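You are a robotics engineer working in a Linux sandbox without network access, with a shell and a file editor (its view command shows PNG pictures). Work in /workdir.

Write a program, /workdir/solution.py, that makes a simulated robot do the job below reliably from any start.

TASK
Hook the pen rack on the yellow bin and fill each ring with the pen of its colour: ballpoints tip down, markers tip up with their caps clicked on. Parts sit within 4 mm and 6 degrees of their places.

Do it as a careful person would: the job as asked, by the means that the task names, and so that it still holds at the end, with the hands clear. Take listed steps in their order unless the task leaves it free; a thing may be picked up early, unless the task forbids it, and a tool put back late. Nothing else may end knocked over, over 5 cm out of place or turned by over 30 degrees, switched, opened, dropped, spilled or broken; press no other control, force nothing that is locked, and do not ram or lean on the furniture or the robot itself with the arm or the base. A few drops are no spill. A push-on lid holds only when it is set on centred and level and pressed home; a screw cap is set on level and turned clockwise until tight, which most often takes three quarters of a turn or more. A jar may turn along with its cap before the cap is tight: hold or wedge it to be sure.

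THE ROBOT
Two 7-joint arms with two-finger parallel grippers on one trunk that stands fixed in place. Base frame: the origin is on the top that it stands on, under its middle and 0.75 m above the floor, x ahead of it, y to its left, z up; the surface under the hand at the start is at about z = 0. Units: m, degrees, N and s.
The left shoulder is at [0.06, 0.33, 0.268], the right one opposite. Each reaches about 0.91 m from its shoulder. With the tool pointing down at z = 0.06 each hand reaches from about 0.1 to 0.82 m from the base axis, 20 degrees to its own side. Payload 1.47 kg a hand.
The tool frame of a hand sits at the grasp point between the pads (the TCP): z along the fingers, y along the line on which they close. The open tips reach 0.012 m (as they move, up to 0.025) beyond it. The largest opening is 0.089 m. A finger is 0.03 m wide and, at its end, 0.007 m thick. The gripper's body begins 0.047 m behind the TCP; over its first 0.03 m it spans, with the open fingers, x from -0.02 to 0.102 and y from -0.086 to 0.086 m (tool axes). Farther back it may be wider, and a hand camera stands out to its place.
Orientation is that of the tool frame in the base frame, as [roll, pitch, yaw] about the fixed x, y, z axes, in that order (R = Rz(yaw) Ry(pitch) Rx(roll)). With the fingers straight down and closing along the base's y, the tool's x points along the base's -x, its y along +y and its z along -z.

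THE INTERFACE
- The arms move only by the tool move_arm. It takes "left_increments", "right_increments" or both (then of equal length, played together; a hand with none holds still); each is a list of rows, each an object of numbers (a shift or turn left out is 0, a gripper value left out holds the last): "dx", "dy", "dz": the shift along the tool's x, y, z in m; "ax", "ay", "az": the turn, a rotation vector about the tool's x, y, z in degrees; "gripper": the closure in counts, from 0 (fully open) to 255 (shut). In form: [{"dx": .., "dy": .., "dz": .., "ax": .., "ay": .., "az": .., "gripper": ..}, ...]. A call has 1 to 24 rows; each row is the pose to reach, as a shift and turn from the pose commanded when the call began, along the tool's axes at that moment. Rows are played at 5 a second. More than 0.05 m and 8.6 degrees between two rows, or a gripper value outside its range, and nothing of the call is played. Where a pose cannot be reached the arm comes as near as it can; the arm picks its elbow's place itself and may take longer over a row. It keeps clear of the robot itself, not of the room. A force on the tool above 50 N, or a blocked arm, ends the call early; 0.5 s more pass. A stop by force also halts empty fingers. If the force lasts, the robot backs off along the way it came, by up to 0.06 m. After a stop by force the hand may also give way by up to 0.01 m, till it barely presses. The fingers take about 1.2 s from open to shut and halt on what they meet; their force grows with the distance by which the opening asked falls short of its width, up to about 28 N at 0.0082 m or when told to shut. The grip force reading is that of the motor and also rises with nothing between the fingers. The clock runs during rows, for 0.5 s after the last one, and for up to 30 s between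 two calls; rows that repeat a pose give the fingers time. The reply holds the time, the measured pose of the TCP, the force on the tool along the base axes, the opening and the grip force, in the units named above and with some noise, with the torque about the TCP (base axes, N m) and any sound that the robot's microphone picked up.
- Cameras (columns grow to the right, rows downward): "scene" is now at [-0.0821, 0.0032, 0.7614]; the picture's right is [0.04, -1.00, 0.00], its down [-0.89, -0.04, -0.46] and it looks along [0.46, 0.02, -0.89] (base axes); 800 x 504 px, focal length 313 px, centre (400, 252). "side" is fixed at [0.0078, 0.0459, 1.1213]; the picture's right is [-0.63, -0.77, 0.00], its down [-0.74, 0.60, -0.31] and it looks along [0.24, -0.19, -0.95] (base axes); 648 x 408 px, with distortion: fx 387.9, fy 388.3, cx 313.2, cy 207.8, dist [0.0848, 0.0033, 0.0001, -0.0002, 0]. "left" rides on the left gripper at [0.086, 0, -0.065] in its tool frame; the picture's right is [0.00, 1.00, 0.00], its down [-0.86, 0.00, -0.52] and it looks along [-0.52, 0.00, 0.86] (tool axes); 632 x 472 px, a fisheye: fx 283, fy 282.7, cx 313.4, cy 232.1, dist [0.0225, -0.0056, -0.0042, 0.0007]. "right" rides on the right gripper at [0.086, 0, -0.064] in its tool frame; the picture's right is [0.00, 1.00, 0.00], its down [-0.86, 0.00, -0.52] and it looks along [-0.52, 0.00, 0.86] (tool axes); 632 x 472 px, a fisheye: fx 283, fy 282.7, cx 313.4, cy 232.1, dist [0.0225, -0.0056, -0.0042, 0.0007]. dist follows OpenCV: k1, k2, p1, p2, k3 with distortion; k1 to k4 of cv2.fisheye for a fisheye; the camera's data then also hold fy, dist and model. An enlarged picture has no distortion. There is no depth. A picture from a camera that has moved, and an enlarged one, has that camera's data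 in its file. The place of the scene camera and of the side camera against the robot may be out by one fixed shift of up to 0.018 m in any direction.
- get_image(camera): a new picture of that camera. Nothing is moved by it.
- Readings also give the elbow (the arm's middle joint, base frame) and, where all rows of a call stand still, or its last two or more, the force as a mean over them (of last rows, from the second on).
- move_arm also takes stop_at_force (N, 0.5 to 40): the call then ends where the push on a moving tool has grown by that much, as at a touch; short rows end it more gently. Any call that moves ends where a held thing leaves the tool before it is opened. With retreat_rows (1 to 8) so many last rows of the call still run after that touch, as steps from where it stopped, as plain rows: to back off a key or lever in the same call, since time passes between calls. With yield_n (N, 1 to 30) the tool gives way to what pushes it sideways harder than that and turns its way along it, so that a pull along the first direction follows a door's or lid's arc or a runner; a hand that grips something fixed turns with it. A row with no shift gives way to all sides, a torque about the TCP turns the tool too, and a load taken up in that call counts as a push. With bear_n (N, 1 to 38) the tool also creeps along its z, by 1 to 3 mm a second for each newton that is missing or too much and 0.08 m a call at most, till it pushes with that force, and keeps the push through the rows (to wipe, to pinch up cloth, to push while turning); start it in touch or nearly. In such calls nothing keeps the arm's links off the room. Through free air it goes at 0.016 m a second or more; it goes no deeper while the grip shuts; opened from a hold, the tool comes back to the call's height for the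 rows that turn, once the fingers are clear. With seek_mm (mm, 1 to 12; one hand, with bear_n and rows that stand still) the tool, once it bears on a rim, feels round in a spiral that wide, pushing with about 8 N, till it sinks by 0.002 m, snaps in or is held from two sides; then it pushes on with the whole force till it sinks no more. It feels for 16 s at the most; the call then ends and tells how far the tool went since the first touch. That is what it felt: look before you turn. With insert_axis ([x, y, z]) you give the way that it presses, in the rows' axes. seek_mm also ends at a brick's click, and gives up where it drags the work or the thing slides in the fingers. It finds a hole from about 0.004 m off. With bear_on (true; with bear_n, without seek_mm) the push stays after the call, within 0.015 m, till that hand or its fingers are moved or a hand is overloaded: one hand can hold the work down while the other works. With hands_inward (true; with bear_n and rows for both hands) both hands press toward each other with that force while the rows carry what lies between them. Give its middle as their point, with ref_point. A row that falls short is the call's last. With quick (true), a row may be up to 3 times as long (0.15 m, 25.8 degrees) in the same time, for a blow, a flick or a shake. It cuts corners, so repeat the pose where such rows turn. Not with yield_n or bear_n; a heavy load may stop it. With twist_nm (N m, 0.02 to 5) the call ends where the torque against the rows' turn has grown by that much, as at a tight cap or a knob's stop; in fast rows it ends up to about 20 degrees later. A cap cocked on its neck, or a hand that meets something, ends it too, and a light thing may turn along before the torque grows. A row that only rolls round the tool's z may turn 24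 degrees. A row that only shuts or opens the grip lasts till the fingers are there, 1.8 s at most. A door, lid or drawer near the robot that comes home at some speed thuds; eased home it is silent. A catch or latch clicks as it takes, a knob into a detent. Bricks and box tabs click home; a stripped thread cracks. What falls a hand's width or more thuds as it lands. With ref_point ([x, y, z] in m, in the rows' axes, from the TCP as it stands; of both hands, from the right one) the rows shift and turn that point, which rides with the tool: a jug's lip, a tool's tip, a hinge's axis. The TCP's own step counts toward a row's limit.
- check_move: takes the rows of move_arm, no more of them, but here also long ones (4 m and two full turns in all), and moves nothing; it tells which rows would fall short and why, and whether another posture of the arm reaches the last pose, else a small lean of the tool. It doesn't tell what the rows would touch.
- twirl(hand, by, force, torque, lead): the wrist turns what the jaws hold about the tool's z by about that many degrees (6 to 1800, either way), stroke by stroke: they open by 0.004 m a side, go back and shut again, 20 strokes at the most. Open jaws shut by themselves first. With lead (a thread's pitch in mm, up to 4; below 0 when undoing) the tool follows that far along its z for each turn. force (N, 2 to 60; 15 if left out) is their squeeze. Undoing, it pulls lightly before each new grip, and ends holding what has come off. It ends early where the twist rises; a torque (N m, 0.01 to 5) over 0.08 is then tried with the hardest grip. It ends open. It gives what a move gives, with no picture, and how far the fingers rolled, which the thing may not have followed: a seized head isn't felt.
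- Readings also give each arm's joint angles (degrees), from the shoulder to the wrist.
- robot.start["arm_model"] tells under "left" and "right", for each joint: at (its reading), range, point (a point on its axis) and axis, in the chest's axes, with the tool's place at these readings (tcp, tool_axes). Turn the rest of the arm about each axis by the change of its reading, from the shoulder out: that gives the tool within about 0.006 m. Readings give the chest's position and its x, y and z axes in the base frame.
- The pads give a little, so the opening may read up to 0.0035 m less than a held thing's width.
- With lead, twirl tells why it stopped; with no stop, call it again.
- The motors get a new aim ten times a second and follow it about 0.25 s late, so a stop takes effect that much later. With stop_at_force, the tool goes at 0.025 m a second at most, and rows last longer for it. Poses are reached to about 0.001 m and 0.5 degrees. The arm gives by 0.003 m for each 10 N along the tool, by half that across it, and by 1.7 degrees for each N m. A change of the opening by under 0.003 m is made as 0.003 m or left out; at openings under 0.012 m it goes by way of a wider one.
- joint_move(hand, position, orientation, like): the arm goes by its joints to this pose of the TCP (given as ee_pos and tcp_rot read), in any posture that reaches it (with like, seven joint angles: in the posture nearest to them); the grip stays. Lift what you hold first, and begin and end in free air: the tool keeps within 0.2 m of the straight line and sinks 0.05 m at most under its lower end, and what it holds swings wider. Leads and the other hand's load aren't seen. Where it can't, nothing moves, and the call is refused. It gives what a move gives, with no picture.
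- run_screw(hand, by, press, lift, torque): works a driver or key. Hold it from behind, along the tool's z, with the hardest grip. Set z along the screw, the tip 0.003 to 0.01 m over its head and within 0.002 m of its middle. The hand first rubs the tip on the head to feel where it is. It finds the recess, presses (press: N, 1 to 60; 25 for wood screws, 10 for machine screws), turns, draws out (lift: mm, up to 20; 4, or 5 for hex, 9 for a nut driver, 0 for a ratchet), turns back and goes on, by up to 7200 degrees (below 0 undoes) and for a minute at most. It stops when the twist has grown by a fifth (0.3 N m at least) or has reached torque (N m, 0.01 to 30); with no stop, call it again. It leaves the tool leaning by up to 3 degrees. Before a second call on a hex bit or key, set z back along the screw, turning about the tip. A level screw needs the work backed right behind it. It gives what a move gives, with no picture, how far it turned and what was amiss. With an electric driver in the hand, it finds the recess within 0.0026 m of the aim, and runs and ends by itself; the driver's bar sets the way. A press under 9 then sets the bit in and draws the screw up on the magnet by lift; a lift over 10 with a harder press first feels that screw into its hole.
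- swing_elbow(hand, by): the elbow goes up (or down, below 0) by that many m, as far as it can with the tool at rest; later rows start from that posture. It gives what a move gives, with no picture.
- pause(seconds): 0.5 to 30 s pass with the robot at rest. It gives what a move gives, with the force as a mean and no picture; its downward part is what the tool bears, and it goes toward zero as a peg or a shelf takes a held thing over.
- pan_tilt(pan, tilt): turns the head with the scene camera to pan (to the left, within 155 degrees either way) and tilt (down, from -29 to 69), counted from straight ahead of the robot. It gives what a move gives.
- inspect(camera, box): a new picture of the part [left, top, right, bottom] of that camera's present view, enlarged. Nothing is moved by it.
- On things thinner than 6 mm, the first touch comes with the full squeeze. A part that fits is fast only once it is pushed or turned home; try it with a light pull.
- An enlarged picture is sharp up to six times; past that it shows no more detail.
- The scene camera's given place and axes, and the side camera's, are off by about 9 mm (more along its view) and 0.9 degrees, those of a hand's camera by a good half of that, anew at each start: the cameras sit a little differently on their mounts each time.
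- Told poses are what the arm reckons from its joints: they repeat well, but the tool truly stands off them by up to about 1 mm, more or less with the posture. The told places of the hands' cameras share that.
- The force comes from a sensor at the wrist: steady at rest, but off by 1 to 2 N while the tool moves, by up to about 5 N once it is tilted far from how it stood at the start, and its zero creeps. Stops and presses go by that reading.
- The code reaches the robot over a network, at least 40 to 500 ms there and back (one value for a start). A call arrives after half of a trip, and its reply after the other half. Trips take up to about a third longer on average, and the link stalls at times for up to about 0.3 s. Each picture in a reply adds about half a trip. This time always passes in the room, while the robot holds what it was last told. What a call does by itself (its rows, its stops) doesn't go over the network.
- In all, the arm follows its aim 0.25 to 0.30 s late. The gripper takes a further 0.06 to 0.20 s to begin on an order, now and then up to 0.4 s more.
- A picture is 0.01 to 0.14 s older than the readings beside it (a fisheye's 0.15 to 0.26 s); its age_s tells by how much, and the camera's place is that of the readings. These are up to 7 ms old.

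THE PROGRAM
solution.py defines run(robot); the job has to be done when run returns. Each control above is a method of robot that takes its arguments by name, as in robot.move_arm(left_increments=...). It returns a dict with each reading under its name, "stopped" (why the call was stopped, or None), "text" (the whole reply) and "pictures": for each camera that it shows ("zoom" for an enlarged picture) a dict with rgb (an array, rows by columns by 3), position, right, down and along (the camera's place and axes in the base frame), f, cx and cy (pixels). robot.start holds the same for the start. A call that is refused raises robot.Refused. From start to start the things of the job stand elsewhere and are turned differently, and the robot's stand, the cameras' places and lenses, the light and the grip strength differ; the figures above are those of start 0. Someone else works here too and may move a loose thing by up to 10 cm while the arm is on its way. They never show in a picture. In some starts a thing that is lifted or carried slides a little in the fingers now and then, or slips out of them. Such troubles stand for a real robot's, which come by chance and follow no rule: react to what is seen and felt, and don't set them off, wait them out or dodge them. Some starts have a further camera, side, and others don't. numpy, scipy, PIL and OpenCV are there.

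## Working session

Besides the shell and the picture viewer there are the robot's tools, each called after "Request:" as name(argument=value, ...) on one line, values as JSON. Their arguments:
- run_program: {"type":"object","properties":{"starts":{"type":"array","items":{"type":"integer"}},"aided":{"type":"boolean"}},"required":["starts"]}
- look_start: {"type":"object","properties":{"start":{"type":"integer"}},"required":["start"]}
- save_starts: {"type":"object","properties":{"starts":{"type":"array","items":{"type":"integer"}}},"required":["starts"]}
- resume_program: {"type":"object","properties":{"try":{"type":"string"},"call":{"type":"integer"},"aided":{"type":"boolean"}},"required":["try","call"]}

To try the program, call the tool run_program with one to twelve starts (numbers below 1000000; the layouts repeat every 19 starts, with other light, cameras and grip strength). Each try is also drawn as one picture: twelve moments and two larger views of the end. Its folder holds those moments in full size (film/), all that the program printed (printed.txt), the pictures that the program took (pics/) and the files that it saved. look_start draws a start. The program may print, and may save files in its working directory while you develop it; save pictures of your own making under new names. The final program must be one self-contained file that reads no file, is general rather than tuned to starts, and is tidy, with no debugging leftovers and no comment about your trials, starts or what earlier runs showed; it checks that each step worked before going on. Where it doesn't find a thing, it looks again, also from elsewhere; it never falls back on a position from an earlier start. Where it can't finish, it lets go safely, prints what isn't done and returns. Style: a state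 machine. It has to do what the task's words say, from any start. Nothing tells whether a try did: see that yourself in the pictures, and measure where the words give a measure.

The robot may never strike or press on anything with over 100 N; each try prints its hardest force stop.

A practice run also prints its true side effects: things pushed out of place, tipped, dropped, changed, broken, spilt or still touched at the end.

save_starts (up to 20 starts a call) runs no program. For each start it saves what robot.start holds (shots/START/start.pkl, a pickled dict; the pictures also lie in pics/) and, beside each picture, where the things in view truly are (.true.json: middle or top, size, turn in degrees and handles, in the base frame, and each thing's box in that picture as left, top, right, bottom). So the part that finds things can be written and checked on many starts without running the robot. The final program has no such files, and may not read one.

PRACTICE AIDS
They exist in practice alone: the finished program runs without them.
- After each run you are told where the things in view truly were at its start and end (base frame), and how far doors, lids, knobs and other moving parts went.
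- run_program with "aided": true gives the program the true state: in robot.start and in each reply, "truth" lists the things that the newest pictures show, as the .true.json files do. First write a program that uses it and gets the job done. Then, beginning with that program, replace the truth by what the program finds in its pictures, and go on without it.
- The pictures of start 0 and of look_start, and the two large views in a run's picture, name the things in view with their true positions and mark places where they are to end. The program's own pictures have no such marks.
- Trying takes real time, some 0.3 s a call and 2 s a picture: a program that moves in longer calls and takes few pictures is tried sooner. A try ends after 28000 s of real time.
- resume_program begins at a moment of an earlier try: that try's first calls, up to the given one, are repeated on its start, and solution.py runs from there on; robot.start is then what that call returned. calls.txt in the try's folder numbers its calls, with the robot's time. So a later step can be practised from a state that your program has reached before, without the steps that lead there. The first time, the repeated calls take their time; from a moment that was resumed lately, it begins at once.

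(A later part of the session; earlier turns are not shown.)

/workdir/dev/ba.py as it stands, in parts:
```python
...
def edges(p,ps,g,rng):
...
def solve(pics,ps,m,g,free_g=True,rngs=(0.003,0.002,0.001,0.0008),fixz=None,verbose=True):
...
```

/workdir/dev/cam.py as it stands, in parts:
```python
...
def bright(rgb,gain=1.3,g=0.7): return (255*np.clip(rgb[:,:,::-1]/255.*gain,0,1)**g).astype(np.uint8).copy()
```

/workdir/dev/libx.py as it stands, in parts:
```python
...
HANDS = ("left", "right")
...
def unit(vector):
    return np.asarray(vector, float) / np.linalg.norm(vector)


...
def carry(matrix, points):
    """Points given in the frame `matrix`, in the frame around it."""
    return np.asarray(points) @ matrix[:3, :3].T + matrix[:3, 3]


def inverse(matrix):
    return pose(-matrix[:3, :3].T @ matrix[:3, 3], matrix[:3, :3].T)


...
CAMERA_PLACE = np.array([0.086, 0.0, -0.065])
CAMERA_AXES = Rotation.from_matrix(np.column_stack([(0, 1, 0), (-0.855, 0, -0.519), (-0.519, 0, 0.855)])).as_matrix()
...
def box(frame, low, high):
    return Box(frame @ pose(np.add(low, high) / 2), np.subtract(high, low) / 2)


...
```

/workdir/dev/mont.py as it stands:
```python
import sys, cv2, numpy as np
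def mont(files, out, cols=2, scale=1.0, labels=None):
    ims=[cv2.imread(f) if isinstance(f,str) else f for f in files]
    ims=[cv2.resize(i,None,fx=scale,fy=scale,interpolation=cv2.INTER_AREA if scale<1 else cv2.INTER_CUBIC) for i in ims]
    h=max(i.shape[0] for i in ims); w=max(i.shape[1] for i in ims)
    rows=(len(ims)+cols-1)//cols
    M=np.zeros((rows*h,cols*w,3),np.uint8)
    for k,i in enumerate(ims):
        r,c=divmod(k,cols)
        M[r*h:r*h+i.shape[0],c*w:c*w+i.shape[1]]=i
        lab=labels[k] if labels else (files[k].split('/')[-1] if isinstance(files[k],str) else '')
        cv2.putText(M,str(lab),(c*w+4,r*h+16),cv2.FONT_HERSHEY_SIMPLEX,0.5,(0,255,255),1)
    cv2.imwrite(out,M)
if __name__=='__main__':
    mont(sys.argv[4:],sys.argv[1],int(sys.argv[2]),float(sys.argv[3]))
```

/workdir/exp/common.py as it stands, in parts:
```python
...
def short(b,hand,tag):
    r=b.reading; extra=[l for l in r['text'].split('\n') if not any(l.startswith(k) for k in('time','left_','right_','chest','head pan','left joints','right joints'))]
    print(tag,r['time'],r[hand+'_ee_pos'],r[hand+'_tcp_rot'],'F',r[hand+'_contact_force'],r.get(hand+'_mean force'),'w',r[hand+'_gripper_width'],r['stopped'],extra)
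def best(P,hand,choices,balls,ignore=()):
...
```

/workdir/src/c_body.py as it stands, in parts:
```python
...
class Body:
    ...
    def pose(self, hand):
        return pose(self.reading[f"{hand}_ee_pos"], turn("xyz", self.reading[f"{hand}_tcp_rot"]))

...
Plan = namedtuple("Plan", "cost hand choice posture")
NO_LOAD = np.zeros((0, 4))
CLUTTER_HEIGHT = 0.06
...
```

Request:
resume_program(try="runs/009_start1", call=42, aided=true)

```text
start 1: the program ran to its end; ended at 149 s after 21 calls; force stops 0; side effects: black marker is still touched; picture: runs/010_start1/film.png
truly, at the start (base frame, m): pen rack middle [0.487, 0.139, 0.038], turned 98.0 degrees; permanent marker middle [0.251, 0.098, 0.009], turned 14.0 degrees; chart marker middle [0.178, -0.211, 0.008], turned 169.0 degrees; chart marker middle [0.189, -0.29, 0.008], turned 167.0 degrees; chart marker middle [0.191, 0.273, 0.009], turned -83.0 degrees; ballpoint pen middle [0.27, 0.278, 0.005], turned 161.0 degrees; ballpoint pen middle [0.186, -0.023, 0.005], turned -173.0 degrees; ballpoint pen middle [0.486, 0.3, 0.005], turned -76.0 degrees; ballpoint pen middle [0.25, -0.075, 0.005], turned -1.0 degrees; marker cap middle [0.455, -0.3, 0.021], turned -125.0 degrees; marker cap middle [0.313, -0.261, 0.021], turned -43.0 degrees; parts bin middle [0.381, -0.086, 0.055], turned -89.0 degrees; marker cap middle [0.264, 0.045, 0.01], turned 14.0 degrees; clear pen button middle [0.249, -0.145, 0.005], slid to -0.0 (shut 0.0, open 0.005); jack carrier middle [0.33, -0.38, 0.023], turned -90.0 degrees; marker cap middle [0.198, 0.219, 0.009], turned -83.0 degrees
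truly, at the end (base frame, m): pen rack middle [0.383, -0.02, 0.106], turned -90.0 degrees; permanent marker middle [0.331, 0.004, 0.188], turned -27.0 degrees; chart marker middle [0.178, -0.211, 0.008], turned 169.0 degrees; chart marker middle [0.189, -0.29, 0.008], turned 167.0 degrees; chart marker middle [0.191, 0.273, 0.009], turned -83.0 degrees; ballpoint pen middle [0.27, 0.278, 0.005], turned 161.0 degrees; ballpoint pen middle [0.186, -0.023, 0.005], turned -173.0 degrees; ballpoint pen middle [0.486, 0.3, 0.005], turned -76.0 degrees; ballpoint pen middle [0.25, -0.075, 0.005], turned -1.0 degrees; marker cap middle [0.455, -0.3, 0.021], turned -125.0 degrees; marker cap middle [0.313, -0.261, 0.021], turned -43.0 degrees; marker cap middle [0.332, 0.006, 0.243], turned -27.0 degrees; parts bin middle [0.383, -0.085, 0.055], turned -90.0 degrees; clear pen button middle [0.249, -0.145, 0.005], slid to -0.0 (shut 0.0, open 0.005); cable box lid middle [0.506, -0.1, -0.001], turned to -0.0 degrees (shut 0.0, open 105.0); marker cap middle [0.198, 0.219, 0.009], turned -83.0 degrees
truly, parts that move: clear pen button slides from 0 (shut) to 5 (open) mm: -0 at the start, -0 to -0 on the way, -0 at the end; cable box lid turns from 0 (shut) to 105 (open) degrees: -0 at the start, -0 to -0 on the way, -0 at the end; blue pen button slides from 0 (shut) to 5 (open) mm: -0 at the start, -0 to -0 on the way, -0 at the end
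'perm', [0.329, 0.005, 0.14], -27.0, 1), ('part', [0.381, -0.082, 0.055], -90.0, 0)]
    None | ['the left tool went since the first touch: [0.0032, 0.0008, -0.0422]']
out d [0.7 2.  3.2] F [0.1  0.15 0.44] 95.6 [('pen ', [0.381, -0.016, 0.106], -90.0, 0), ('perm', [0.328, 0.004, 0.186], -27.0, 1), ('part', [0.381, -0.082, 0.055], -90.0, 0)]
touch (-0.002, -0.002) d [ 0.7 -3.2 -1.1] F [0.3 0.  0.9] 98.2 [('pen ', [0.381, -0.016, 0.106], -90.0, 0), ('perm', [0.328, -0.001, 0.182], -27.0, 1), ('part', [0.381, -0.082, 0.055], -90.0, 0)]
seek d [  4.4  -2.4 -43.1] F [0.15 0.27 1.58] 112.2 [('pen ', [0.384, -0.02, 0.106], -90.0, 0), ('perm', [0.332, 0.0, 0.14], -27.0, 1), ('part', [0.383, -0.085, 0.055], -90.0, 0)]
    None | ['the left tool went since the first touch: [0.004, 0.0008, -0.0421]']
out d [ 3.8 -1.9  3.1] F [0.19 0.06 0.36] 113.6 [('pen ', [0.384, -0.02, 0.106], -90.0, 0), ('perm', [0.331, 0.001, 0.186], -27.0, 0), ('part', [0.383, -0.085, 0.055], -90.0, 0)]
touch (0.0, -0.0015) d [ 1.3 -0.4 -0.9] F [0.6 0.1 0.6] 116.1 [('pen ', [0.384, -0.02, 0.106], -90.0, 0), ('perm', [0.328, 0.002, 0.182], -27.0, 1), ('part', [0.383, -0.085, 0.055], -90.0, 0)]
seek d [  2.6  -1.5 -43.1] F [0.16 0.52 2.52] 125.7 [('pen ', [0.383, -0.02, 0.106], -90.0, 0), ('perm', [0.33, 0.001, 0.14], -27.0, 1), ('part', [0.383, -0.085, 0.055], -90.0, 0)]
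    stopped in row 2 (left hand): it sank and bears again, or is held from two sides; the commanded pose is now the measured one | ['the left tool went since the first touch: [0.0017, -0.0012, -0.0422]', 'stopped in row 2 (left hand): it sank and bears again, or is held from two sides; the commanded pose is now the measured one']
out d [ 2.6 -1.1  5.9] F [0.18 0.42 0.58] 127.2 [('pen ', [0.383, -0.02, 0.106], -90.0, 0), ('perm', [0.33, 0.001, 0.189], -27.0, 1), ('part', [0.383, -0.085, 0.055], -90.0, 0)]
touch (0.003, 0.002) d [-0.   3.3 -1. ] F [0.2 0.3 0.9] 129.9 [('pen ', [0.383, -0.02, 0.106], -90.0, 0), ('perm', [0.327, 0.006, 0.182], -27.0, 1), ('part', [0.383, -0.085, 0.055], -90.0, 0)]
seek d [ 3.9  1.2 -1. ] F [0.11 0.28 2.02] 147.3 [('pen ', [0.383, -0.02, 0.106], -90.0, 0), ('perm', [0.331, 0.004, 0.182], -27.0, 1), ('part', [0.383, -0.085, 0.055], -90.0, 0)]
    None | ['the left tool went since the first touch: [0.0039, -0.0021, 0.0001]']
out d [3.7 1.4 5.2] F [ 0.17  0.22 -0.09] 148.6 [('pen ', [0.383, -0.02, 0.106], -90.0, 0), ('perm', [0.331, 0.004, 0.188], -27.0, 1), ('part', [0.383, -0.085, 0.055], -90.0, 0)]
```

```bash
cd /workdir; cat runs/010_start1/printed.txt | head -c 6000
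```

```text
touch (0.002, 0) d [ 1.4  1.3 -0.9] F [0.1 0.1 1. ] 69.1 [('pen ', [0.38, -0.018, 0.106], -89.0, 0), ('perm', [0.329, 0.004, 0.182], -27.0, 1), ('part', [0.381, -0.083, 0.055], -89.0, 0)]
seek d [  1.    0.8 -43.1] F [0.2  0.31 0.96] 79.2 [('pen ', [0.38, -0.017, 0.106], -90.0, 0), ('perm', [0.328, 0.003, 0.14], -27.0, 1), ('part', [0.381, -0.083, 0.055], -89.0, 0)]
    None | ['the left tool went since the first touch: [-0.0007, -0.0005, -0.0422]']
out d [0.9 0.8 3.5] F [0.1  0.39 0.32] 80.6 [('pen ', [0.381, -0.017, 0.106], -90.0, 0), ('perm', [0.328, 0.003, 0.187], -27.0, 1), ('part', [0.381, -0.083, 0.055], -89.0, 0)]
touch (0, 0.002) d [-2.1  1.1 -0.8] F [0.4 0.1 0.6] 83.1 [('pen ', [0.381, -0.017, 0.106], -90.0, 0), ('perm', [0.325, 0.004, 0.182], -27.0, 1), ('part', [0.381, -0.083, 0.055], -89.0, 0)]
seek d [  1.    2.2 -43.3] F [0.26 0.18 1.16] 94.1 [('pen ', [0.381, -0.017, 0.106], -90.0, 0), ('perm', [0.329, 0.005, 0.14], -27.0, 1), ('part', [0.381, -0.082, 0.055], -90.0, 0)]
    None | ['the left tool went since the first touch: [0.0032, 0.0008, -0.0422]']
out d [0.7 2.  3.2] F [0.1  0.15 0.44] 95.6 [('pen ', [0.381, -0.016, 0.106], -90.0, 0), ('perm', [0.328, 0.004, 0.186], -27.0, 1), ('part', [0.381, -0.082, 0.055], -90.0, 0)]
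touch (-0.002, -0.002) d [ 0.7 -3.2 -1.1] F [0.3 0.  0.9] 98.2 [('pen ', [0.381, -0.016, 0.106], -90.0, 0), ('perm', [0.328, -0.001, 0.182], -27.0, 1), ('part', [0.381, -0.082, 0.055], -90.0, 0)]
seek d [  4.4  -2.4 -43.1] F [0.15 0.27 1.58] 112.2 [('pen ', [0.384, -0.02, 0.106], -90.0, 0), ('perm', [0.332, 0.0, 0.14], -27.0, 1), ('part', [0.383, -0.085, 0.055], -90.0, 0)]
    None | ['the left tool went since the first touch: [0.004, 0.0008, -0.0421]']
out d [ 3.8 -1.9  3.1] F [0.19 0.06 0.36] 113.6 [('pen ', [0.384, -0.02, 0.106], -90.0, 0), ('perm', [0.331, 0.001, 0.186], -27.0, 0), ('part', [0.383, -0.085, 0.055], -90.0, 0)]
touch (0.0, -0.0015) d [ 1.3 -0.4 -0.9] F [0.6 0.1 0.6] 116.1 [('pen ', [0.384, -0.02, 0.106], -90.0, 0), ('perm', [0.328, 0.002, 0.182], -27.0, 1), ('part', [0.383, -0.085, 0.055], -90.0, 0)]
seek d [  2.6  -1.5 -43.1] F [0.16 0.52 2.52] 125.7 [('pen ', [0.383, -0.02, 0.106], -90.0, 0), ('perm', [0.33, 0.001, 0.14], -27.0, 1), ('part', [0.383, -0.085, 0.055], -90.0, 0)]
    stopped in row 2 (left hand): it sank and bears again, or is held from two sides; the commanded pose is now the measured one | ['the left tool went since the first touch: [0.0017, -0.0012, -0.0422]', 'stopped in row 2 (left hand): it sank and bears again, or is held from two sides; the commanded pose is now the measured one']
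out d [ 2.6 -1.1  5.9] F [0.18 0.42 0.58] 127.2 [('pen ', [0.383, -0.02, 0.106], -90.0, 0), ('perm', [0.33, 0.001, 0.189], -27.0, 1), ('part', [0.383, -0.085, 0.055], -90.0, 0)]
touch (0.003, 0.002) d [-0.   3.3 -1. ] F [0.2 0.3 0.9] 129.9 [('pen ', [0.383, -0.02, 0.106], -90.0, 0), ('perm', [0.327, 0.006, 0.182], -27.0, 1), ('part', [0.383, -0.085, 0.055], -90.0, 0)]
seek d [ 3.9  1.2 -1. ] F [0.11 0.28 2.02] 147.3 [('pen ', [0.383, -0.02, 0.106], -90.0, 0), ('perm', [0.331, 0.004, 0.182], -27.0, 1), ('part', [0.383, -0.085, 0.055], -90.0, 0)]
    None | ['the left tool went since the first touch: [0.0039, -0.0021, 0.0001]']
out d [3.7 1.4 5.2] F [ 0.17  0.22 -0.09] 148.6 [('pen ', [0.383, -0.02, 0.106], -90.0, 0), ('perm', [0.331, 0.004, 0.188], -27.0, 1), ('part', [0.383, -0.085, 0.055], -90.0, 0)]
```

```bash
cd /workdir; python - <<'E'
import pickle,sys; sys.path.insert(0,'dev')
from cam import *; from mont import mont
ims=[];lab=[]
for k in (0,3,7):
    s=pickle.load(open(f'shots/{k}/start.pkl','rb'))
    for h in('left','right'):
        p=s['pictures'][h]; ims.append(bright(p['rgb'],1.3,0.6)); lab.append(f'{k} {h}')
        print(k,h,{a:(np.round(b,4).tolist() if not isinstance(b,str) else b) for a,b in p.items() if a not in('rgb','right','down','along')},s[h+'_gripper_width'])
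mont(ims,'dev/m.png',3,0.8,lab)
E
```

```text
0 left {'position': [0.3768, -0.0037, 0.4225], 'f': 283.0, 'cx': 313.4, 'cy': 232.1, 'fy': 282.7, 'dist': [0.0225, -0.0056, -0.0042, 0.0007], 'model': 'fisheye', 'age_s': 0.227} 0.0888
0 right {'position': [0.3025, -0.4058, 0.3721], 'f': 283.0, 'cx': 313.4, 'cy': 232.1, 'fy': 282.7, 'dist': [0.0225, -0.0056, -0.0042, 0.0007], 'model': 'fisheye', 'age_s': 0.223} 0.0888
3 left {'position': [0.2949, 0.0877, 0.4246], 'f': 283.0, 'cx': 313.4, 'cy': 232.1, 'fy': 282.7, 'dist': [0.0225, -0.0056, -0.0042, 0.0007], 'model': 'fisheye', 'age_s': 0.25} 0.0889
3 right {'position': [0.3389, -0.3214, 0.3421], 'f': 283.0, 'cx': 313.4, 'cy': 232.1, 'fy': 282.7, 'dist': [0.0225, -0.0056, -0.0042, 0.0007], 'model': 'fisheye', 'age_s': 0.188} 0.0889
7 left {'position': [0.297, 0.0759, 0.3591], 'f': 283.0, 'cx': 313.4, 'cy': 232.1, 'fy': 282.7, 'dist': [0.0225, -0.0056, -0.0042, 0.0007], 'model': 'fisheye', 'age_s': 0.23} 0.0887
7 right {'position': [0.3334, -0.2843, 0.4385], 'f': 283.0, 'cx': 313.4, 'cy': 232.1, 'fy': 282.7, 'dist': [0.0225, -0.0056, -0.0042, 0.0007], 'model': 'fisheye', 'age_s': 0.224} 0.0887
```

View /workdir/dev/m.png

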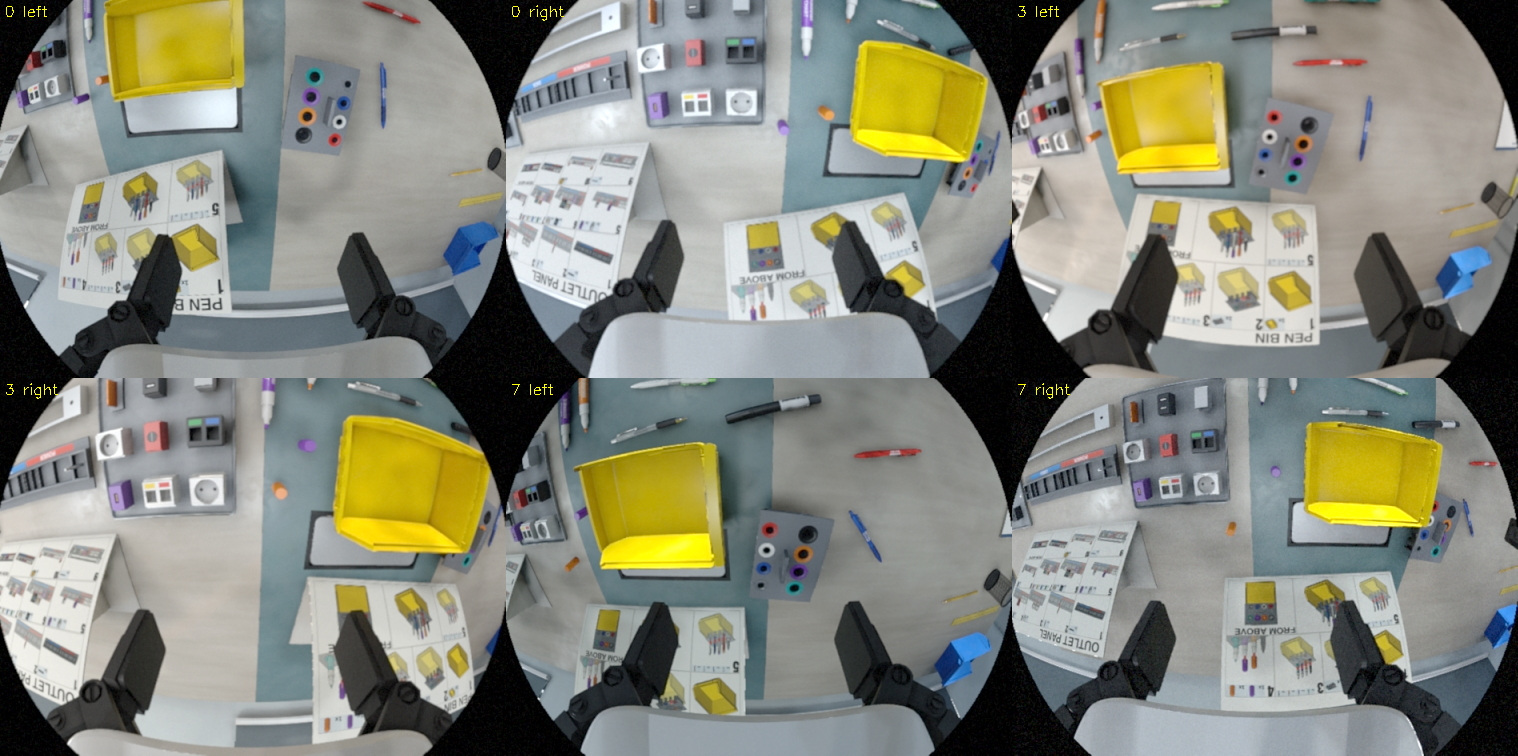

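```bash
cd /workdir; python - <<'E'
import pickle,sys; sys.path.insert(0,'dev')
from cam import *; from mont import mont
from scipy.spatial.transform import Rotation as Rot
s=pickle.load(open('shots/3/start.pkl','rb')); p=s['pictures']['left']
im=bright(p['rgb'],1.8,0.6)[270:472,40:590]; im=cv2.resize(im,None,fx=2.8,fy=2.8,interpolation=cv2.INTER_CUBIC)
for x in range(50,590,25): cv2.putText(im,str(x),(int((x-40+.5)*2.8)-10,12),0,0.4,(0,0,255)); cv2.line(im,(int((x-40+.5)*2.8),14),(int((x-40+.5)*2.8),22),(0,0,255))
for y in range(280,472,20): cv2.putText(im,str(y),(760,int((y-270+.5)*2.8)+4),0,0.4,(0,0,255))
cv2.imwrite('dev/m.png',im)
for k in (0,3,7,11):
  s=pickle.load(open(f'shots/{k}/start.pkl','rb'))
  for h in('left','right'):
    p=s['pictures'][h]; R=Rot.from_euler('xyz',s[h+'_tcp_rot'],degrees=True).as_matrix()
    print(np.round(R.T@(p['position']-s[h+'_ee_pos'])*1000,1),np.round(R.T@np.array(p['along']),4),np.round(R.T@np.array(p['right']),4))
E
```

```text
[ 86.   -0.8 -65.1] [-0.5183 -0.0011  0.8552] [-1.7e-03  1.0e+00  3.0e-04]
[ 86.   -0.2 -63.8] [-0.5192 -0.001   0.8547] [-1.7e-03  1.0e+00  1.0e-04]
[ 86.7   1.3 -64.9] [-0.5167  0.0009  0.8562] [ 0.0017  1.     -0.    ]
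[ 86.8   0.4 -64.3] [-0.5174  0.0014  0.8557] [ 1.6e-03  1.0e+00 -6.0e-04]
[ 87.4   0.2 -65.1] [-0.5178  0.001   0.8555] [-6.0e-04  1.0e+00 -1.6e-03]
[ 86.9  -0.4 -64.4] [-0.5177  0.0014  0.8555] [ 2.0e-04  1.0e+00 -1.5e-03]
[ 85.6   0.4 -64.8] [-5.152e-01  1.000e-04  8.570e-01] [-0.0015  1.     -0.0011]
[ 85.6   0.2 -64.5] [-5.150e-01 -6.000e-04  8.571e-01] [-1.8e-03  1.0e+00 -4.0e-04]
```

View /workdir/dev/m.png

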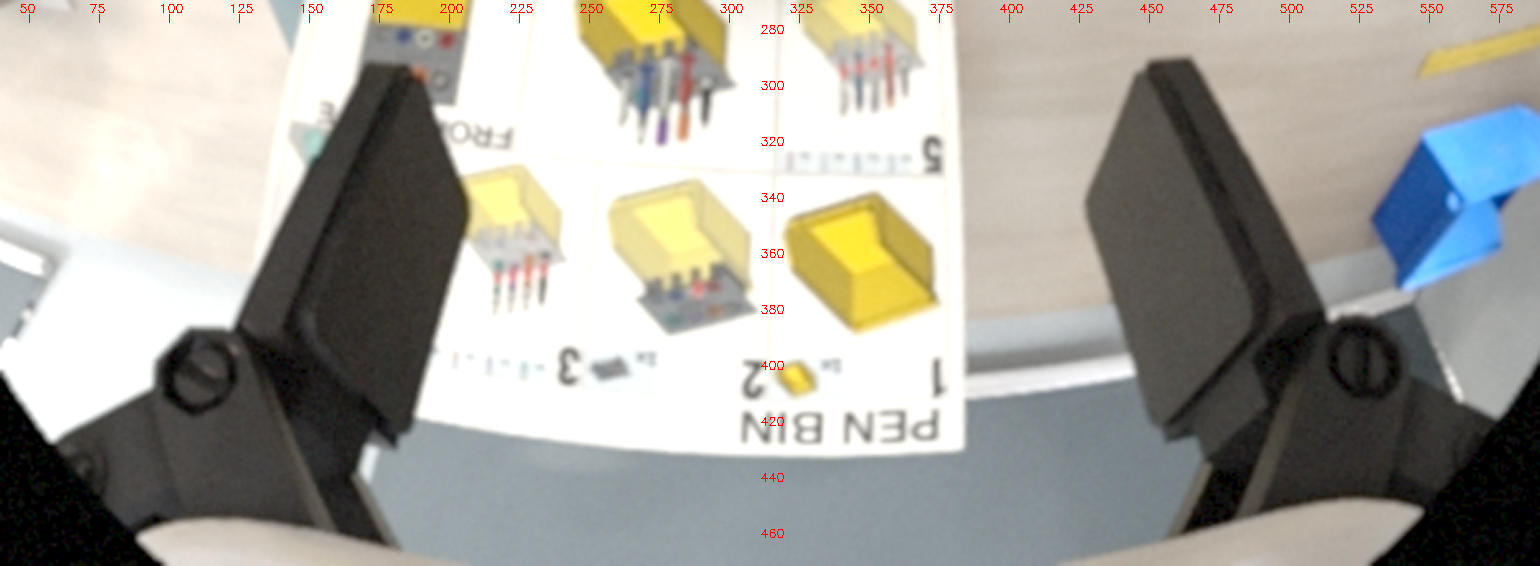

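```bash
cd /workdir; python - <<'E'
import pickle,sys; sys.path.insert(0,'dev')
from cam import *
from scipy.spatial.transform import Rotation as Rot
def show(tag,p,s,h):
    R=Rot.from_euler('xyz',s[h+'_tcp_rot'],degrees=True).as_matrix()
    print(tag,h,np.round(R.T@(p['position']-s[h+'_ee_pos'])*1000,1),np.round(R.T@np.array(p['along']),4),np.round(R.T@np.array(p['right']),4),p['f'],p['cx'],p['cy'],p['rgb'].shape)
s=pickle.load(open('shots/1/start.pkl','rb')); show('start',s['pictures']['left'],s,'left')
for r in('007','009','010'):
  for l in pickle.load(open(f'runs/{r}_start1/log.pkl','rb')):
    if l['cam']!='scene': show(l['tag'],l['pic'],l['read'],l['cam'])
L=pickle.load(open('runs/006_start1/log.pkl','rb')); print(L[0].keys())
for l in L[:8]:
    try: show(l.get('tag'),l['pics'][-1],l['read'],'left')
    except Exception as e: print(e); break
E
```

```text
start left [ 87.1  -1.1 -65.2] [-5.159e-01  7.000e-04  8.568e-01] [ 9.e-04  1.e+00 -2.e-04] 283.0 313.4 232.1 (472, 632, 3)
over left [ 85.4   1.  -65.1] [-5.179e-01  8.000e-04  8.554e-01] [ 7.e-04  1.e+00 -6.e-04] 247.5 311.7 308.3 (632, 632, 3)
lowered left [ 85.1   1.3 -65.1] [-5.172e-01  5.000e-04  8.559e-01] [1.8e-03 1.0e+00 4.0e-04] 247.5 311.7 308.3 (632, 632, 3)
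back left [ 85.2   1.2 -65. ] [-5.175e-01  3.000e-04  8.557e-01] [1.3e-03 1.0e+00 4.0e-04] 247.5 311.7 308.3 (632, 632, 3)
after left [ 85.3   1.1 -65.1] [-0.5173  0.0015  0.8558] [ 0.0012  1.     -0.001 ] 377.7 311.6 425.2 (632, 632, 3)
grasp left [ 87.    1.3 -64.9] [-0.5177  0.0019  0.8556] [ 0.0013  1.0001 -0.0013] 334.3 311.8 284.9 (632, 632, 3)
over left [ 86.7   0.5 -63.3] [-0.5165 -0.002   0.8563] [0.0012 1.     0.003 ] 334.3 311.8 284.9 (632, 632, 3)
after left [ 86.5   0.5 -63.2] [-0.5162 -0.0009  0.8565] [0.0014 1.     0.0018] 334.3 311.8 284.9 (632, 632, 3)
after2 left [ 86.8   0.4 -63.5] [-5.161e-01 -7.000e-04  8.565e-01] [0.0013 1.     0.0016] 334.3 311.8 284.9 (632, 632, 3)
over left [ 86.4   0.2 -63.2] [-5.167e-01 -1.000e-04  8.562e-01] [0.0016 1.     0.0011] 853.4 309.6 -54.5 (632, 632, 3)
dict_keys(['tag', 'hand', 'T', 'pics', 'truth', 'read'])
rack left [ 86.    0.9 -65.7] [-0.5176 -0.0013  0.8556] [0.0017 1.     0.0025] 731.8 307.5 303.4 (632, 632, 3)
rack left [ 87.    1.2 -64.5] [-5.180e-01  6.000e-04  8.554e-01] [0.0028 1.     0.001 ] 731.8 307.5 303.4 (632, 632, 3)
rack left [ 87.5   0.8 -64.2] [-5.159e-01  2.000e-04  8.566e-01] [1.1e-03 1.0e+00 4.0e-04] 731.8 307.5 303.4 (632, 632, 3)
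rack left [ 87.7  -0.3 -63.7] [-5.165e-01  5.000e-04  8.563e-01] [0.0011 1.     0.    ] 731.8 307.5 303.4 (632, 632, 3)
rack left [ 86.    0.2 -65.9] [-5.185e-01 -3.000e-04  8.551e-01] [0.0012 0.9999 0.0012] 731.8 307.5 303.4 (632, 632, 3)
ringclose left [ 86.6   1.4 -64.1] [-5.169e-01 -2.000e-04  8.561e-01] [0.0016 0.9999 0.0012] 927.3 306.1 301.1 (632, 632, 3)
blue left [ 87.2   1.4 -64.1] [-5.177e-01  6.000e-04  8.555e-01] [2.4e-03 1.0e+00 8.0e-04] 822.1 317.2 316.2 (632, 632, 3)
red left [ 87.5   0.6 -64.3] [-5.165e-01  2.000e-04  8.563e-01] [0.0024 1.     0.0011] 822.1 317.2 316.2 (632, 632, 3)
```

```bash
cd /workdir; cat > dev/t2.py <<'E'
import sys; sys.path.insert(0,'dev')
from ba import *
L=pickle.load(open('runs/006_start1/log.pkl','rb'))
ps,m,g=pickle.load(open('dev/cal006.pkl','rb'))
CA=Rot.from_matrix(np.column_stack([(0, 1, 0), (-0.856, 0, -0.517), (-0.517, 0, 0.856)])).as_matrix()
for al in (0,0.5,1,-1):
    pics=[]
    for l in L[:6]:
        p=dict(l['pics'][-1]); s=l['read']; R=Rot.from_euler('xyz',s['left_tcp_rot'],degrees=True).as_matrix()
        pos=s['left_ee_pos']+R@[0.0865,0,-0.0648]; Rc=R@CA
        Rt=Rot.from_matrix(np.array([p['right'],p['down'],p['along']]).T).as_matrix()
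        p['position']=pos+al*(p['position']-pos); Rc=Rc@Rot.from_rotvec(al*Rot.from_matrix(Rc.T@Rt).as_rotvec()).as_matrix()
        p['right'],p['down'],p['along']=Rc.T; pics.append(p)
    print('alpha',al); a,b,c=solve(pics,ps,m,g,free_g=False,rngs=(0.003,0.002,0.0015,0.001),fixz=0.046)
    print(np.round([ (solve([p],a,b,c,free_g=False,rngs=(0.001,),fixz=0.046,verbose=False)[0]-a)[:2]*1000 for p in pics],2).tolist())
E
python dev/t2.py
```

```text
alpha 0
pose [0.4863 0.1497 0.0469] 97.12103564278156 mount mm [0.27 0.5  4.47] deg [0.28 0.37 0.36] geom [30.28 35.   15.77 12.8   9.12  6.   -0.31]
[(758, 0.303), (763, 0.443), (766, 0.194), (764, 0.256), (729, 0.212), (503, 0.277)]
[[-0.97, 1.18], [-0.67, 1.71], [0.31, 0.7], [-0.25, -0.42], [-1.46, 0.87], [-0.44, 2.7]]
alpha 0.5
pose [0.4857 0.1491 0.046 ] 97.01943646481028 mount mm [0.44 1.39 5.33] deg [0.4  0.36 0.51] geom [30.28 35.   15.77 12.8   9.12  6.   -0.31]
[(753, 0.385), (767, 0.416), (765, 0.196), (765, 0.219), (728, 0.277), (503, 0.287)]
[[-0.8, 1.69], [0.05, 1.41], [0.5, 0.47], [-0.34, -0.7], [-1.29, 1.11], [-0.28, 2.7]]
alpha 1
pose [0.485  0.1485 0.046 ] 97.0229051350435 mount mm [0.78 1.42 5.35] deg [0.39 0.32 0.56] geom [30.28 35.   15.77 12.8   9.12  6.   -0.31]
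[(752, 0.452), (766, 0.399), (766, 0.197), (766, 0.199), (727, 0.306), (503, 0.304)]
[[-0.51, 2.31], [0.46, 1.61], [0.8, 0.52], [-0.23, -0.7], [-1.19, 1.11], [-0.07, 2.82]]
alpha -1
pose [0.4874 0.1507 0.0492] 97.22258051423556 mount mm [-0.   -2.08  2.09] deg [-0.05  0.39  0.14] geom [30.28 35.   15.77 12.8   9.12  6.   -0.31]
[(757, 0.194), (759, 0.485), (766, 0.191), (764, 0.282), (732, 0.118), (506, 0.27)]
[[-1.25, 0.61], [-2.08, 2.62], [-0.07, 1.16], [-0.2, 0.08], [-1.9, 0.59], [-0.63, 2.85]]
```

```bash
cd /workdir; cat > src/d_fit.py <<'E'


# ---------------------------------------------------------------- pictures, and fitting outlines to them

class Picture:
    """A picture with its camera's pose (axes right, down, along) and the balls that may hide things in it."""

    def __init__(self, data, frame=None, blinds=NO_BALLS):
        self.data, self.blinds = data, blinds
        axes = Rotation.from_matrix(np.column_stack([data["right"], data["down"], data["along"]])).as_matrix()
        self.frame = pose(data["position"], axes) if frame is None else frame
        self.eye = self.frame[:3, 3]
        self.colours = np.log(cv2.GaussianBlur(data["rgb"].astype(np.float32), (0, 0), 0.6) + 15)
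        self.focal, self.centre = np.array([data["f"], data.get("fy", data["f"])]), np.array([data["cx"], data["cy"]])
        self.angles = np.linspace(0, 1.25, 600)
        if data.get("model") == "fisheye":
            self.radii = self.angles * np.polyval([*data["dist"][::-1], 1], self.angles ** 2)
        else:
            self.radii = np.tan(self.angles)

    def project(self, points):
        local = (points - self.eye) @ self.frame[:3, :3]
        off_axis = np.hypot(local[..., 0], local[..., 1]) + 1e-9
        radii = np.interp(np.arctan2(off_axis, local[..., 2]), self.angles, self.radii, right=9.0)
        return self.centre + self.focal * local[..., :2] * (radii / off_axis)[..., None]

    def rays(self, pixels):
        flat = (pixels - self.centre) / self.focal
        radii = np.linalg.norm(flat, axis=-1, keepdims=True) + 1e-9
        angles = np.interp(radii, self.radii, self.angles)
        return np.concatenate([flat / radii * np.sin(angles), np.cos(angles)], axis=-1) @ self.frame[:3, :3].T

    def shows(self, points):
        pixels = self.project(points)
        inside = ((pixels > 2) & (pixels < np.array(self.colours.shape[1::-1]) - 3)).all(axis=-1)
        distances = np.linalg.norm(points - self.eye, axis=-1, keepdims=True)
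        toward = self.blinds[:, :3] - self.eye
        along = (points - self.eye) @ toward.T / distances
        hidden = (along > 0) & (along < distances) & ((toward ** 2).sum(axis=1) - along ** 2 < self.blinds[:, 3] ** 2)
        return inside & ~hidden.any(axis=-1)

    def sample(self, points):
        """Logarithmic colours at a two-dimensional array of points."""
        return cv2.remap(self.colours, self.project(points).astype(np.float32), None, cv2.INTER_LINEAR, borderMode=cv2.BORDER_REPLICATE)


def units(vectors):
    return vectors / (np.linalg.norm(vectors, axis=-1, keepdims=True) + 1e-12)


def strokes(segments, spacing):
    """Points along straight segments, each followed by the segment's direction."""
    rows = []
    for start, end in np.asarray(segments, float):
        count = max(2, round(np.linalg.norm(end - start) / spacing))
        rows += [np.r_[start + (end - start) * (step + 0.5) / count, unit(end - start)] for step in range(count)]
    return np.array(rows)


def best_step(strength, slopes, middle, spread, random):
    """The step that puts most outline points on strong edges, by a narrowing random search."""
    mean, rows = np.zeros(len(spread)), np.arange(len(strength))
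    for _ in range(12):
        steps = random.multivariate_normal(mean, spread, 500)
        columns = np.clip(np.rint(steps @ slopes.T).astype(int) + strength.shape[1] // 2, 0, strength.shape[1] - 1)
        scores = strength[rows, columns].mean(axis=1) - 0.002 * ((steps + middle) ** 2).sum(axis=1)
        elite = steps[np.argsort(-scores)[:40]]
        mean, spread = elite.mean(axis=0), 0.75 * np.atleast_2d(np.cov(elite.T)) + 0.25 * spread
    return mean


def fit(pictures, outline, frame, doubts, reach, sharpness=0.0003):
    """Move `frame` so that the thing's outline lies on the pictures' edges.

    `outline(eye)` gives points and their directions along the edges, in the thing's frame. `doubts` tells how far
    off its three shifts and three turns (degrees) may be. Gives the pose and the share of the outline that was found."""
    scale = np.r_[doubts[:3], np.radians(doubts[3:])]
    free, random = np.flatnonzero(scale), np.random.default_rng(0)
    moved, found = np.zeros(len(free)), 0.0
    for blur in np.geomspace(max(reach / 8, sharpness), sharpness, 5):
        offsets = np.arange(-60, 61) * blur / 5
        strength, slopes = [], []
        for picture in pictures:
            eye = carry(inverse(frame), picture.eye)
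            points, along = np.hsplit(outline(eye), 2)
            seen = picture.shows(carry(frame, points))
            points, across = points[seen], units(np.cross(along, points - eye))[seen]
            if len(points):
                colours = picture.sample(carry(frame, points[:, None] + offsets[:, None] * across[:, None]))
                change = np.linalg.norm(gaussian_filter1d(colours, 3, axis=1, order=1), axis=2) * 7.5
                strength.append(gaussian_filter1d(change / (change + 0.3), 3, axis=1))
                slopes.append((np.c_[across, np.cross(points, across)] * scale)[:, free] * 5 / blur)
        if sum(map(len, strength)) < 12:
            return frame, 0.0
        strength, slopes = np.vstack(strength), np.vstack(slopes)
        strength -= np.median(strength, axis=1, keepdims=True)
        spread = np.linalg.inv(np.eye(len(free)) + slopes.T @ slopes / len(slopes) / 25 ** 2)
        step = best_step(strength, slopes, moved, spread, random)
        moved += step
        change = np.zeros(6)
        change[free] = step * scale[free]
        frame = frame @ pose(change[:3], Rotation.from_rotvec(change[3:]).as_matrix())
        columns = np.clip(np.rint(slopes @ step).astype(int) + 60, 0, 120)
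        found = np.mean(strength[np.arange(len(columns)), columns] > 0.1)
    return frame, found
E
sed -i 's/^NO_LOAD = /NO_BALLS = /; s/NO_LOAD/NO_BALLS/g' src/c_body.py exp/e1.py
cat > dev/fing.py <<'E'
import sys,pickle; sys.path.insert(0,'dev')
exec(''.join(open(f'src/{f}.py').read() for f in('a_head','b_arm','c_body','d_fit')))
from cam import bright
from mont import mont
NOM=pose(CAMERA_PLACE,CAMERA_AXES)
def P(k,h): return Picture(pickle.load(open(f'shots/{k}/start.pkl','rb'))['pictures'][h],NOM)
if __name__=='__main__':
    p=P(3,'left')
    # corner guesses
    pts=np.array([(0.015,0.0444,0.012),(-0.015,0.0444,0.012),(0.015,0.0514,0.012)])
    uv=np.array([[(447,290),(426,341),(465,290)],[(189,293),(208,345),(171,292)]],float)
    X=np.array([pts,pts*[1,-1,1]])
    def res(x):
        p.frame=NOM@pose(x[:3],Rotation.from_rotvec(x[3:]).as_matrix()); p.eye=p.frame[:3,3]
        return np.r_[(p.project(X)-uv).ravel(),x[:3]/0.004,x[3:]/0.005]
    r=least_squares(res,np.zeros(6),x_scale=0.001); print(np.round(r.x*1000,1),np.round(res(r.x),1))
    def back(u,axis,val):
        d=p.rays(np.array(u,float)); return np.round((p.eye+d*(val-p.eye[axis])/d[axis])*1000,1)
    for u,ax,v in [((451,290),0,.015),((465,290),0,.015),((512,382),0,.015),((445,297),1,.0444),((428,338),1,.0444),((428,345),1,.0444),((452,420),1,.0444),((515,382),0,.018),((532,383),0,.018),((543,410),0,.015),((574,420),0,.015),((470,437),0,-.015),((457,465),0,-.015),((400,461),2,-.047),((500,449),2,-.047),((545,450),2,-.047)]:
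        print(u,back(u,ax,v))
E
python dev/fing.py
```

```text
[-1.9  0.2 13.3 -1.8  2.4  5.3] [ 0.2  0.4 -0.3  2.  -0.7 -0.9 -0.4 -0.6  1.5  0.1 -0.  -0.7 -0.5  0.
  3.3 -0.4  0.5  1.1]
(451, 290) [15.  45.9 12.1]
(465, 290) [15.  51.5 11.5]
(512, 382) [ 15.   51.3 -26.7]
(445, 297) [12.  44.4 11.8]
(428, 338) [-11.5  44.4  12. ]
(428, 345) [-13.6  44.4   9.9]
(452, 420) [-13.4  44.4 -23.9]
(515, 382) [ 18.   49.7 -28.2]
(532, 383) [ 18.  55. -30.]
(543, 410) [ 15.   57.3 -37.9]
(574, 420) [ 15.   66.7 -44.9]
(470, 437) [-15.   50.  -31.3]
(457, 465) [-15.   42.7 -40.1]
(400, 461) [ 45.9   7.3 -47. ]
(500, 449) [ 35.7  26.6 -47. ]
(545, 450) [ -9.8  74.2 -47. ]
```

```bash
cd /workdir; cat > dev/fing2.py <<'E'
import sys; sys.path.insert(0,'dev')
from fing import *
SEG=np.array([[(15,46.2,12),(15,51,12)],[(15,51.5,10.5),(15,51.4,-25)],[(10.5,44.4,12),(-10.5,44.4,12)],[(-13.5,44.4,9),(-13.5,44.4,-23)],[(18,50.5,-28.4),(18,54.5,-29.8)],[(15,58,-38.4),(15,65,-43.7)],[(-15,49.5,-32),(-15,45,-37.3)]])/1000
def outl(SEG): 
    o=strokes(np.vstack([SEG,SEG*[1,-1,1]]),0.001); return lambda eye:o
def draw(p,F,o,box=(40,230,590,472),sc=1.4):
    im=bright(p.data['rgb'],1.6,0.6); im=cv2.resize(im[box[1]:box[3],box[0]:box[2]],None,fx=sc,fy=sc)
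    for u in p.project(carry(F,o[:,:3])): cv2.circle(im,tuple(np.rint((u-box[:2]+.5)*sc-.5).astype(int)),0,(0,0,255),-1)
    return im
if __name__=='__main__':
  M=[];ims=[];t=time.time()
  for k in range(19):
    for h in HANDS:
        p=P(k,h); o=outl(SEG)
        F,f=fit([p],o,np.eye(4),(0.005,0.004,0.006,0.7,0.7,0.7),0.012,0.0004)
        m=inverse(NOM)@inverse(F)@NOM; m=np.r_[m[:3,3]*1000,Rotation.from_matrix(m[:3,:3]).as_rotvec(degrees=True)]; M.append(m)
        print(k,h,np.round(m,2),round(f,2))
        if k in(0,1,3): ims.append(draw(p,F,o(0)))
  print(np.mean(M,0),np.std(M,0),time.time()-t); mont(ims,'dev/m.png',2)
E
python dev/fing2.py
```

```text
0 left [-5.95 -0.5  -2.73  1.2   0.28 -0.02] 0.9
0 right [ -0.49   4.18 -10.07   0.78  -0.1   -0.19] 0.94
1 left [ 0.65  1.31  5.88  1.34  0.56 -0.31] 0.97
1 right [ 5.61 -2.98  1.35  0.84  0.02  0.3 ] 0.93
2 left [ 0.45  6.05 11.98  0.84  0.17 -0.18] 1.0
2 right [-3.98 -0.63  4.16  1.43 -0.13  0.22] 0.98
3 left [-1.5   2.07 12.63  1.22 -0.05  0.19] 0.99
3 right [ 0.27  1.99  7.49  1.16  0.13 -0.19] 1.0
4 left [ 4.34 -5.62 -2.88  1.   -0.91  0.14] 0.88
4 right [-2.82  2.43 -7.01  1.07  0.39  0.37] 0.92
5 left [ 0.96  1.82 -2.95  1.35  0.25 -0.35] 0.92
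5 right [-2.55  5.31  4.01  0.77 -0.52  0.17] 0.94
6 left [ 2.74  2.   -6.65  1.19  0.15  0.29] 0.89
6 right [ 0.67  0.35 -4.84  1.06 -0.32 -0.16] 0.95
7 left [-0.09  3.82 -2.8   0.84  0.24  0.17] 0.93
7 right [ 5.66  4.24 -4.66  0.97  0.4   0.35] 0.91
8 left [ 6.59 -3.5  13.43  1.02  0.32  0.16] 0.93
8 right [-6.54  6.67  4.7   0.51 -0.43  0.21] 0.96
9 left [0.14 0.26 9.26 1.29 0.4  0.51] 1.0
9 right [ 1.9   0.24 -2.36  1.44  0.25 -0.04] 0.95
10 left [-0.16  2.51 -7.53  1.17 -0.02  0.24] 0.83
10 right [-2.910e+00  6.380e+00  1.088e+01  9.700e-01 -4.200e-01 -1.000e-02] 0.98
11 left [-2.4  -0.8   2.97  1.34  0.22 -0.16] 0.96
11 right [ 1.94 -1.19 -3.    0.79 -0.59  0.33] 0.86
12 left [-0.78 -1.36 -1.    0.53  0.04  0.51] 0.84
12 right [1.03 4.1  1.46 0.72 0.02 0.41] 0.95
13 left [-2.63 -0.85 -1.62  1.08 -0.02  0.14] 0.93
13 right [ 2.35  1.59 11.49  1.03  0.46  0.09] 0.96
14 left [ 1.05  0.34 -3.32  0.95  0.69  0.02] 0.96
14 right [ 3.62 -4.18 -3.57  1.13 -0.51 -0.3 ] 0.89
15 left [-0.83 -1.2   3.72  1.11 -0.07  0.23] 0.97
15 right [-1.56  1.42  5.77  1.03 -0.39  0.2 ] 0.98
16 left [  6.32  -3.81 -10.87   0.69  -0.78   0.18] 0.82
16 right [ 0.82 -8.64  0.82  0.65 -0.31  0.14] 0.81
17 left [-1.68  1.71 12.72  1.26 -0.06 -0.22] 1.0
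17 right [-0.33 -2.2  14.63  1.38 -0.3  -0.1 ] 0.92
18 left [ 1.4   0.2  -3.93  0.8  -0.46  0.1 ] 0.88
18 right [-0.47  3.51 -0.29  0.81  0.16 -0.08] 0.95
[ 0.28478183  0.71144532  1.50715711  1.02045778 -0.03247128  0.08822524] [2.99972595 3.3183495  6.92095258 0.24600812 0.37460352 0.22597174] 2.583066463470459
```

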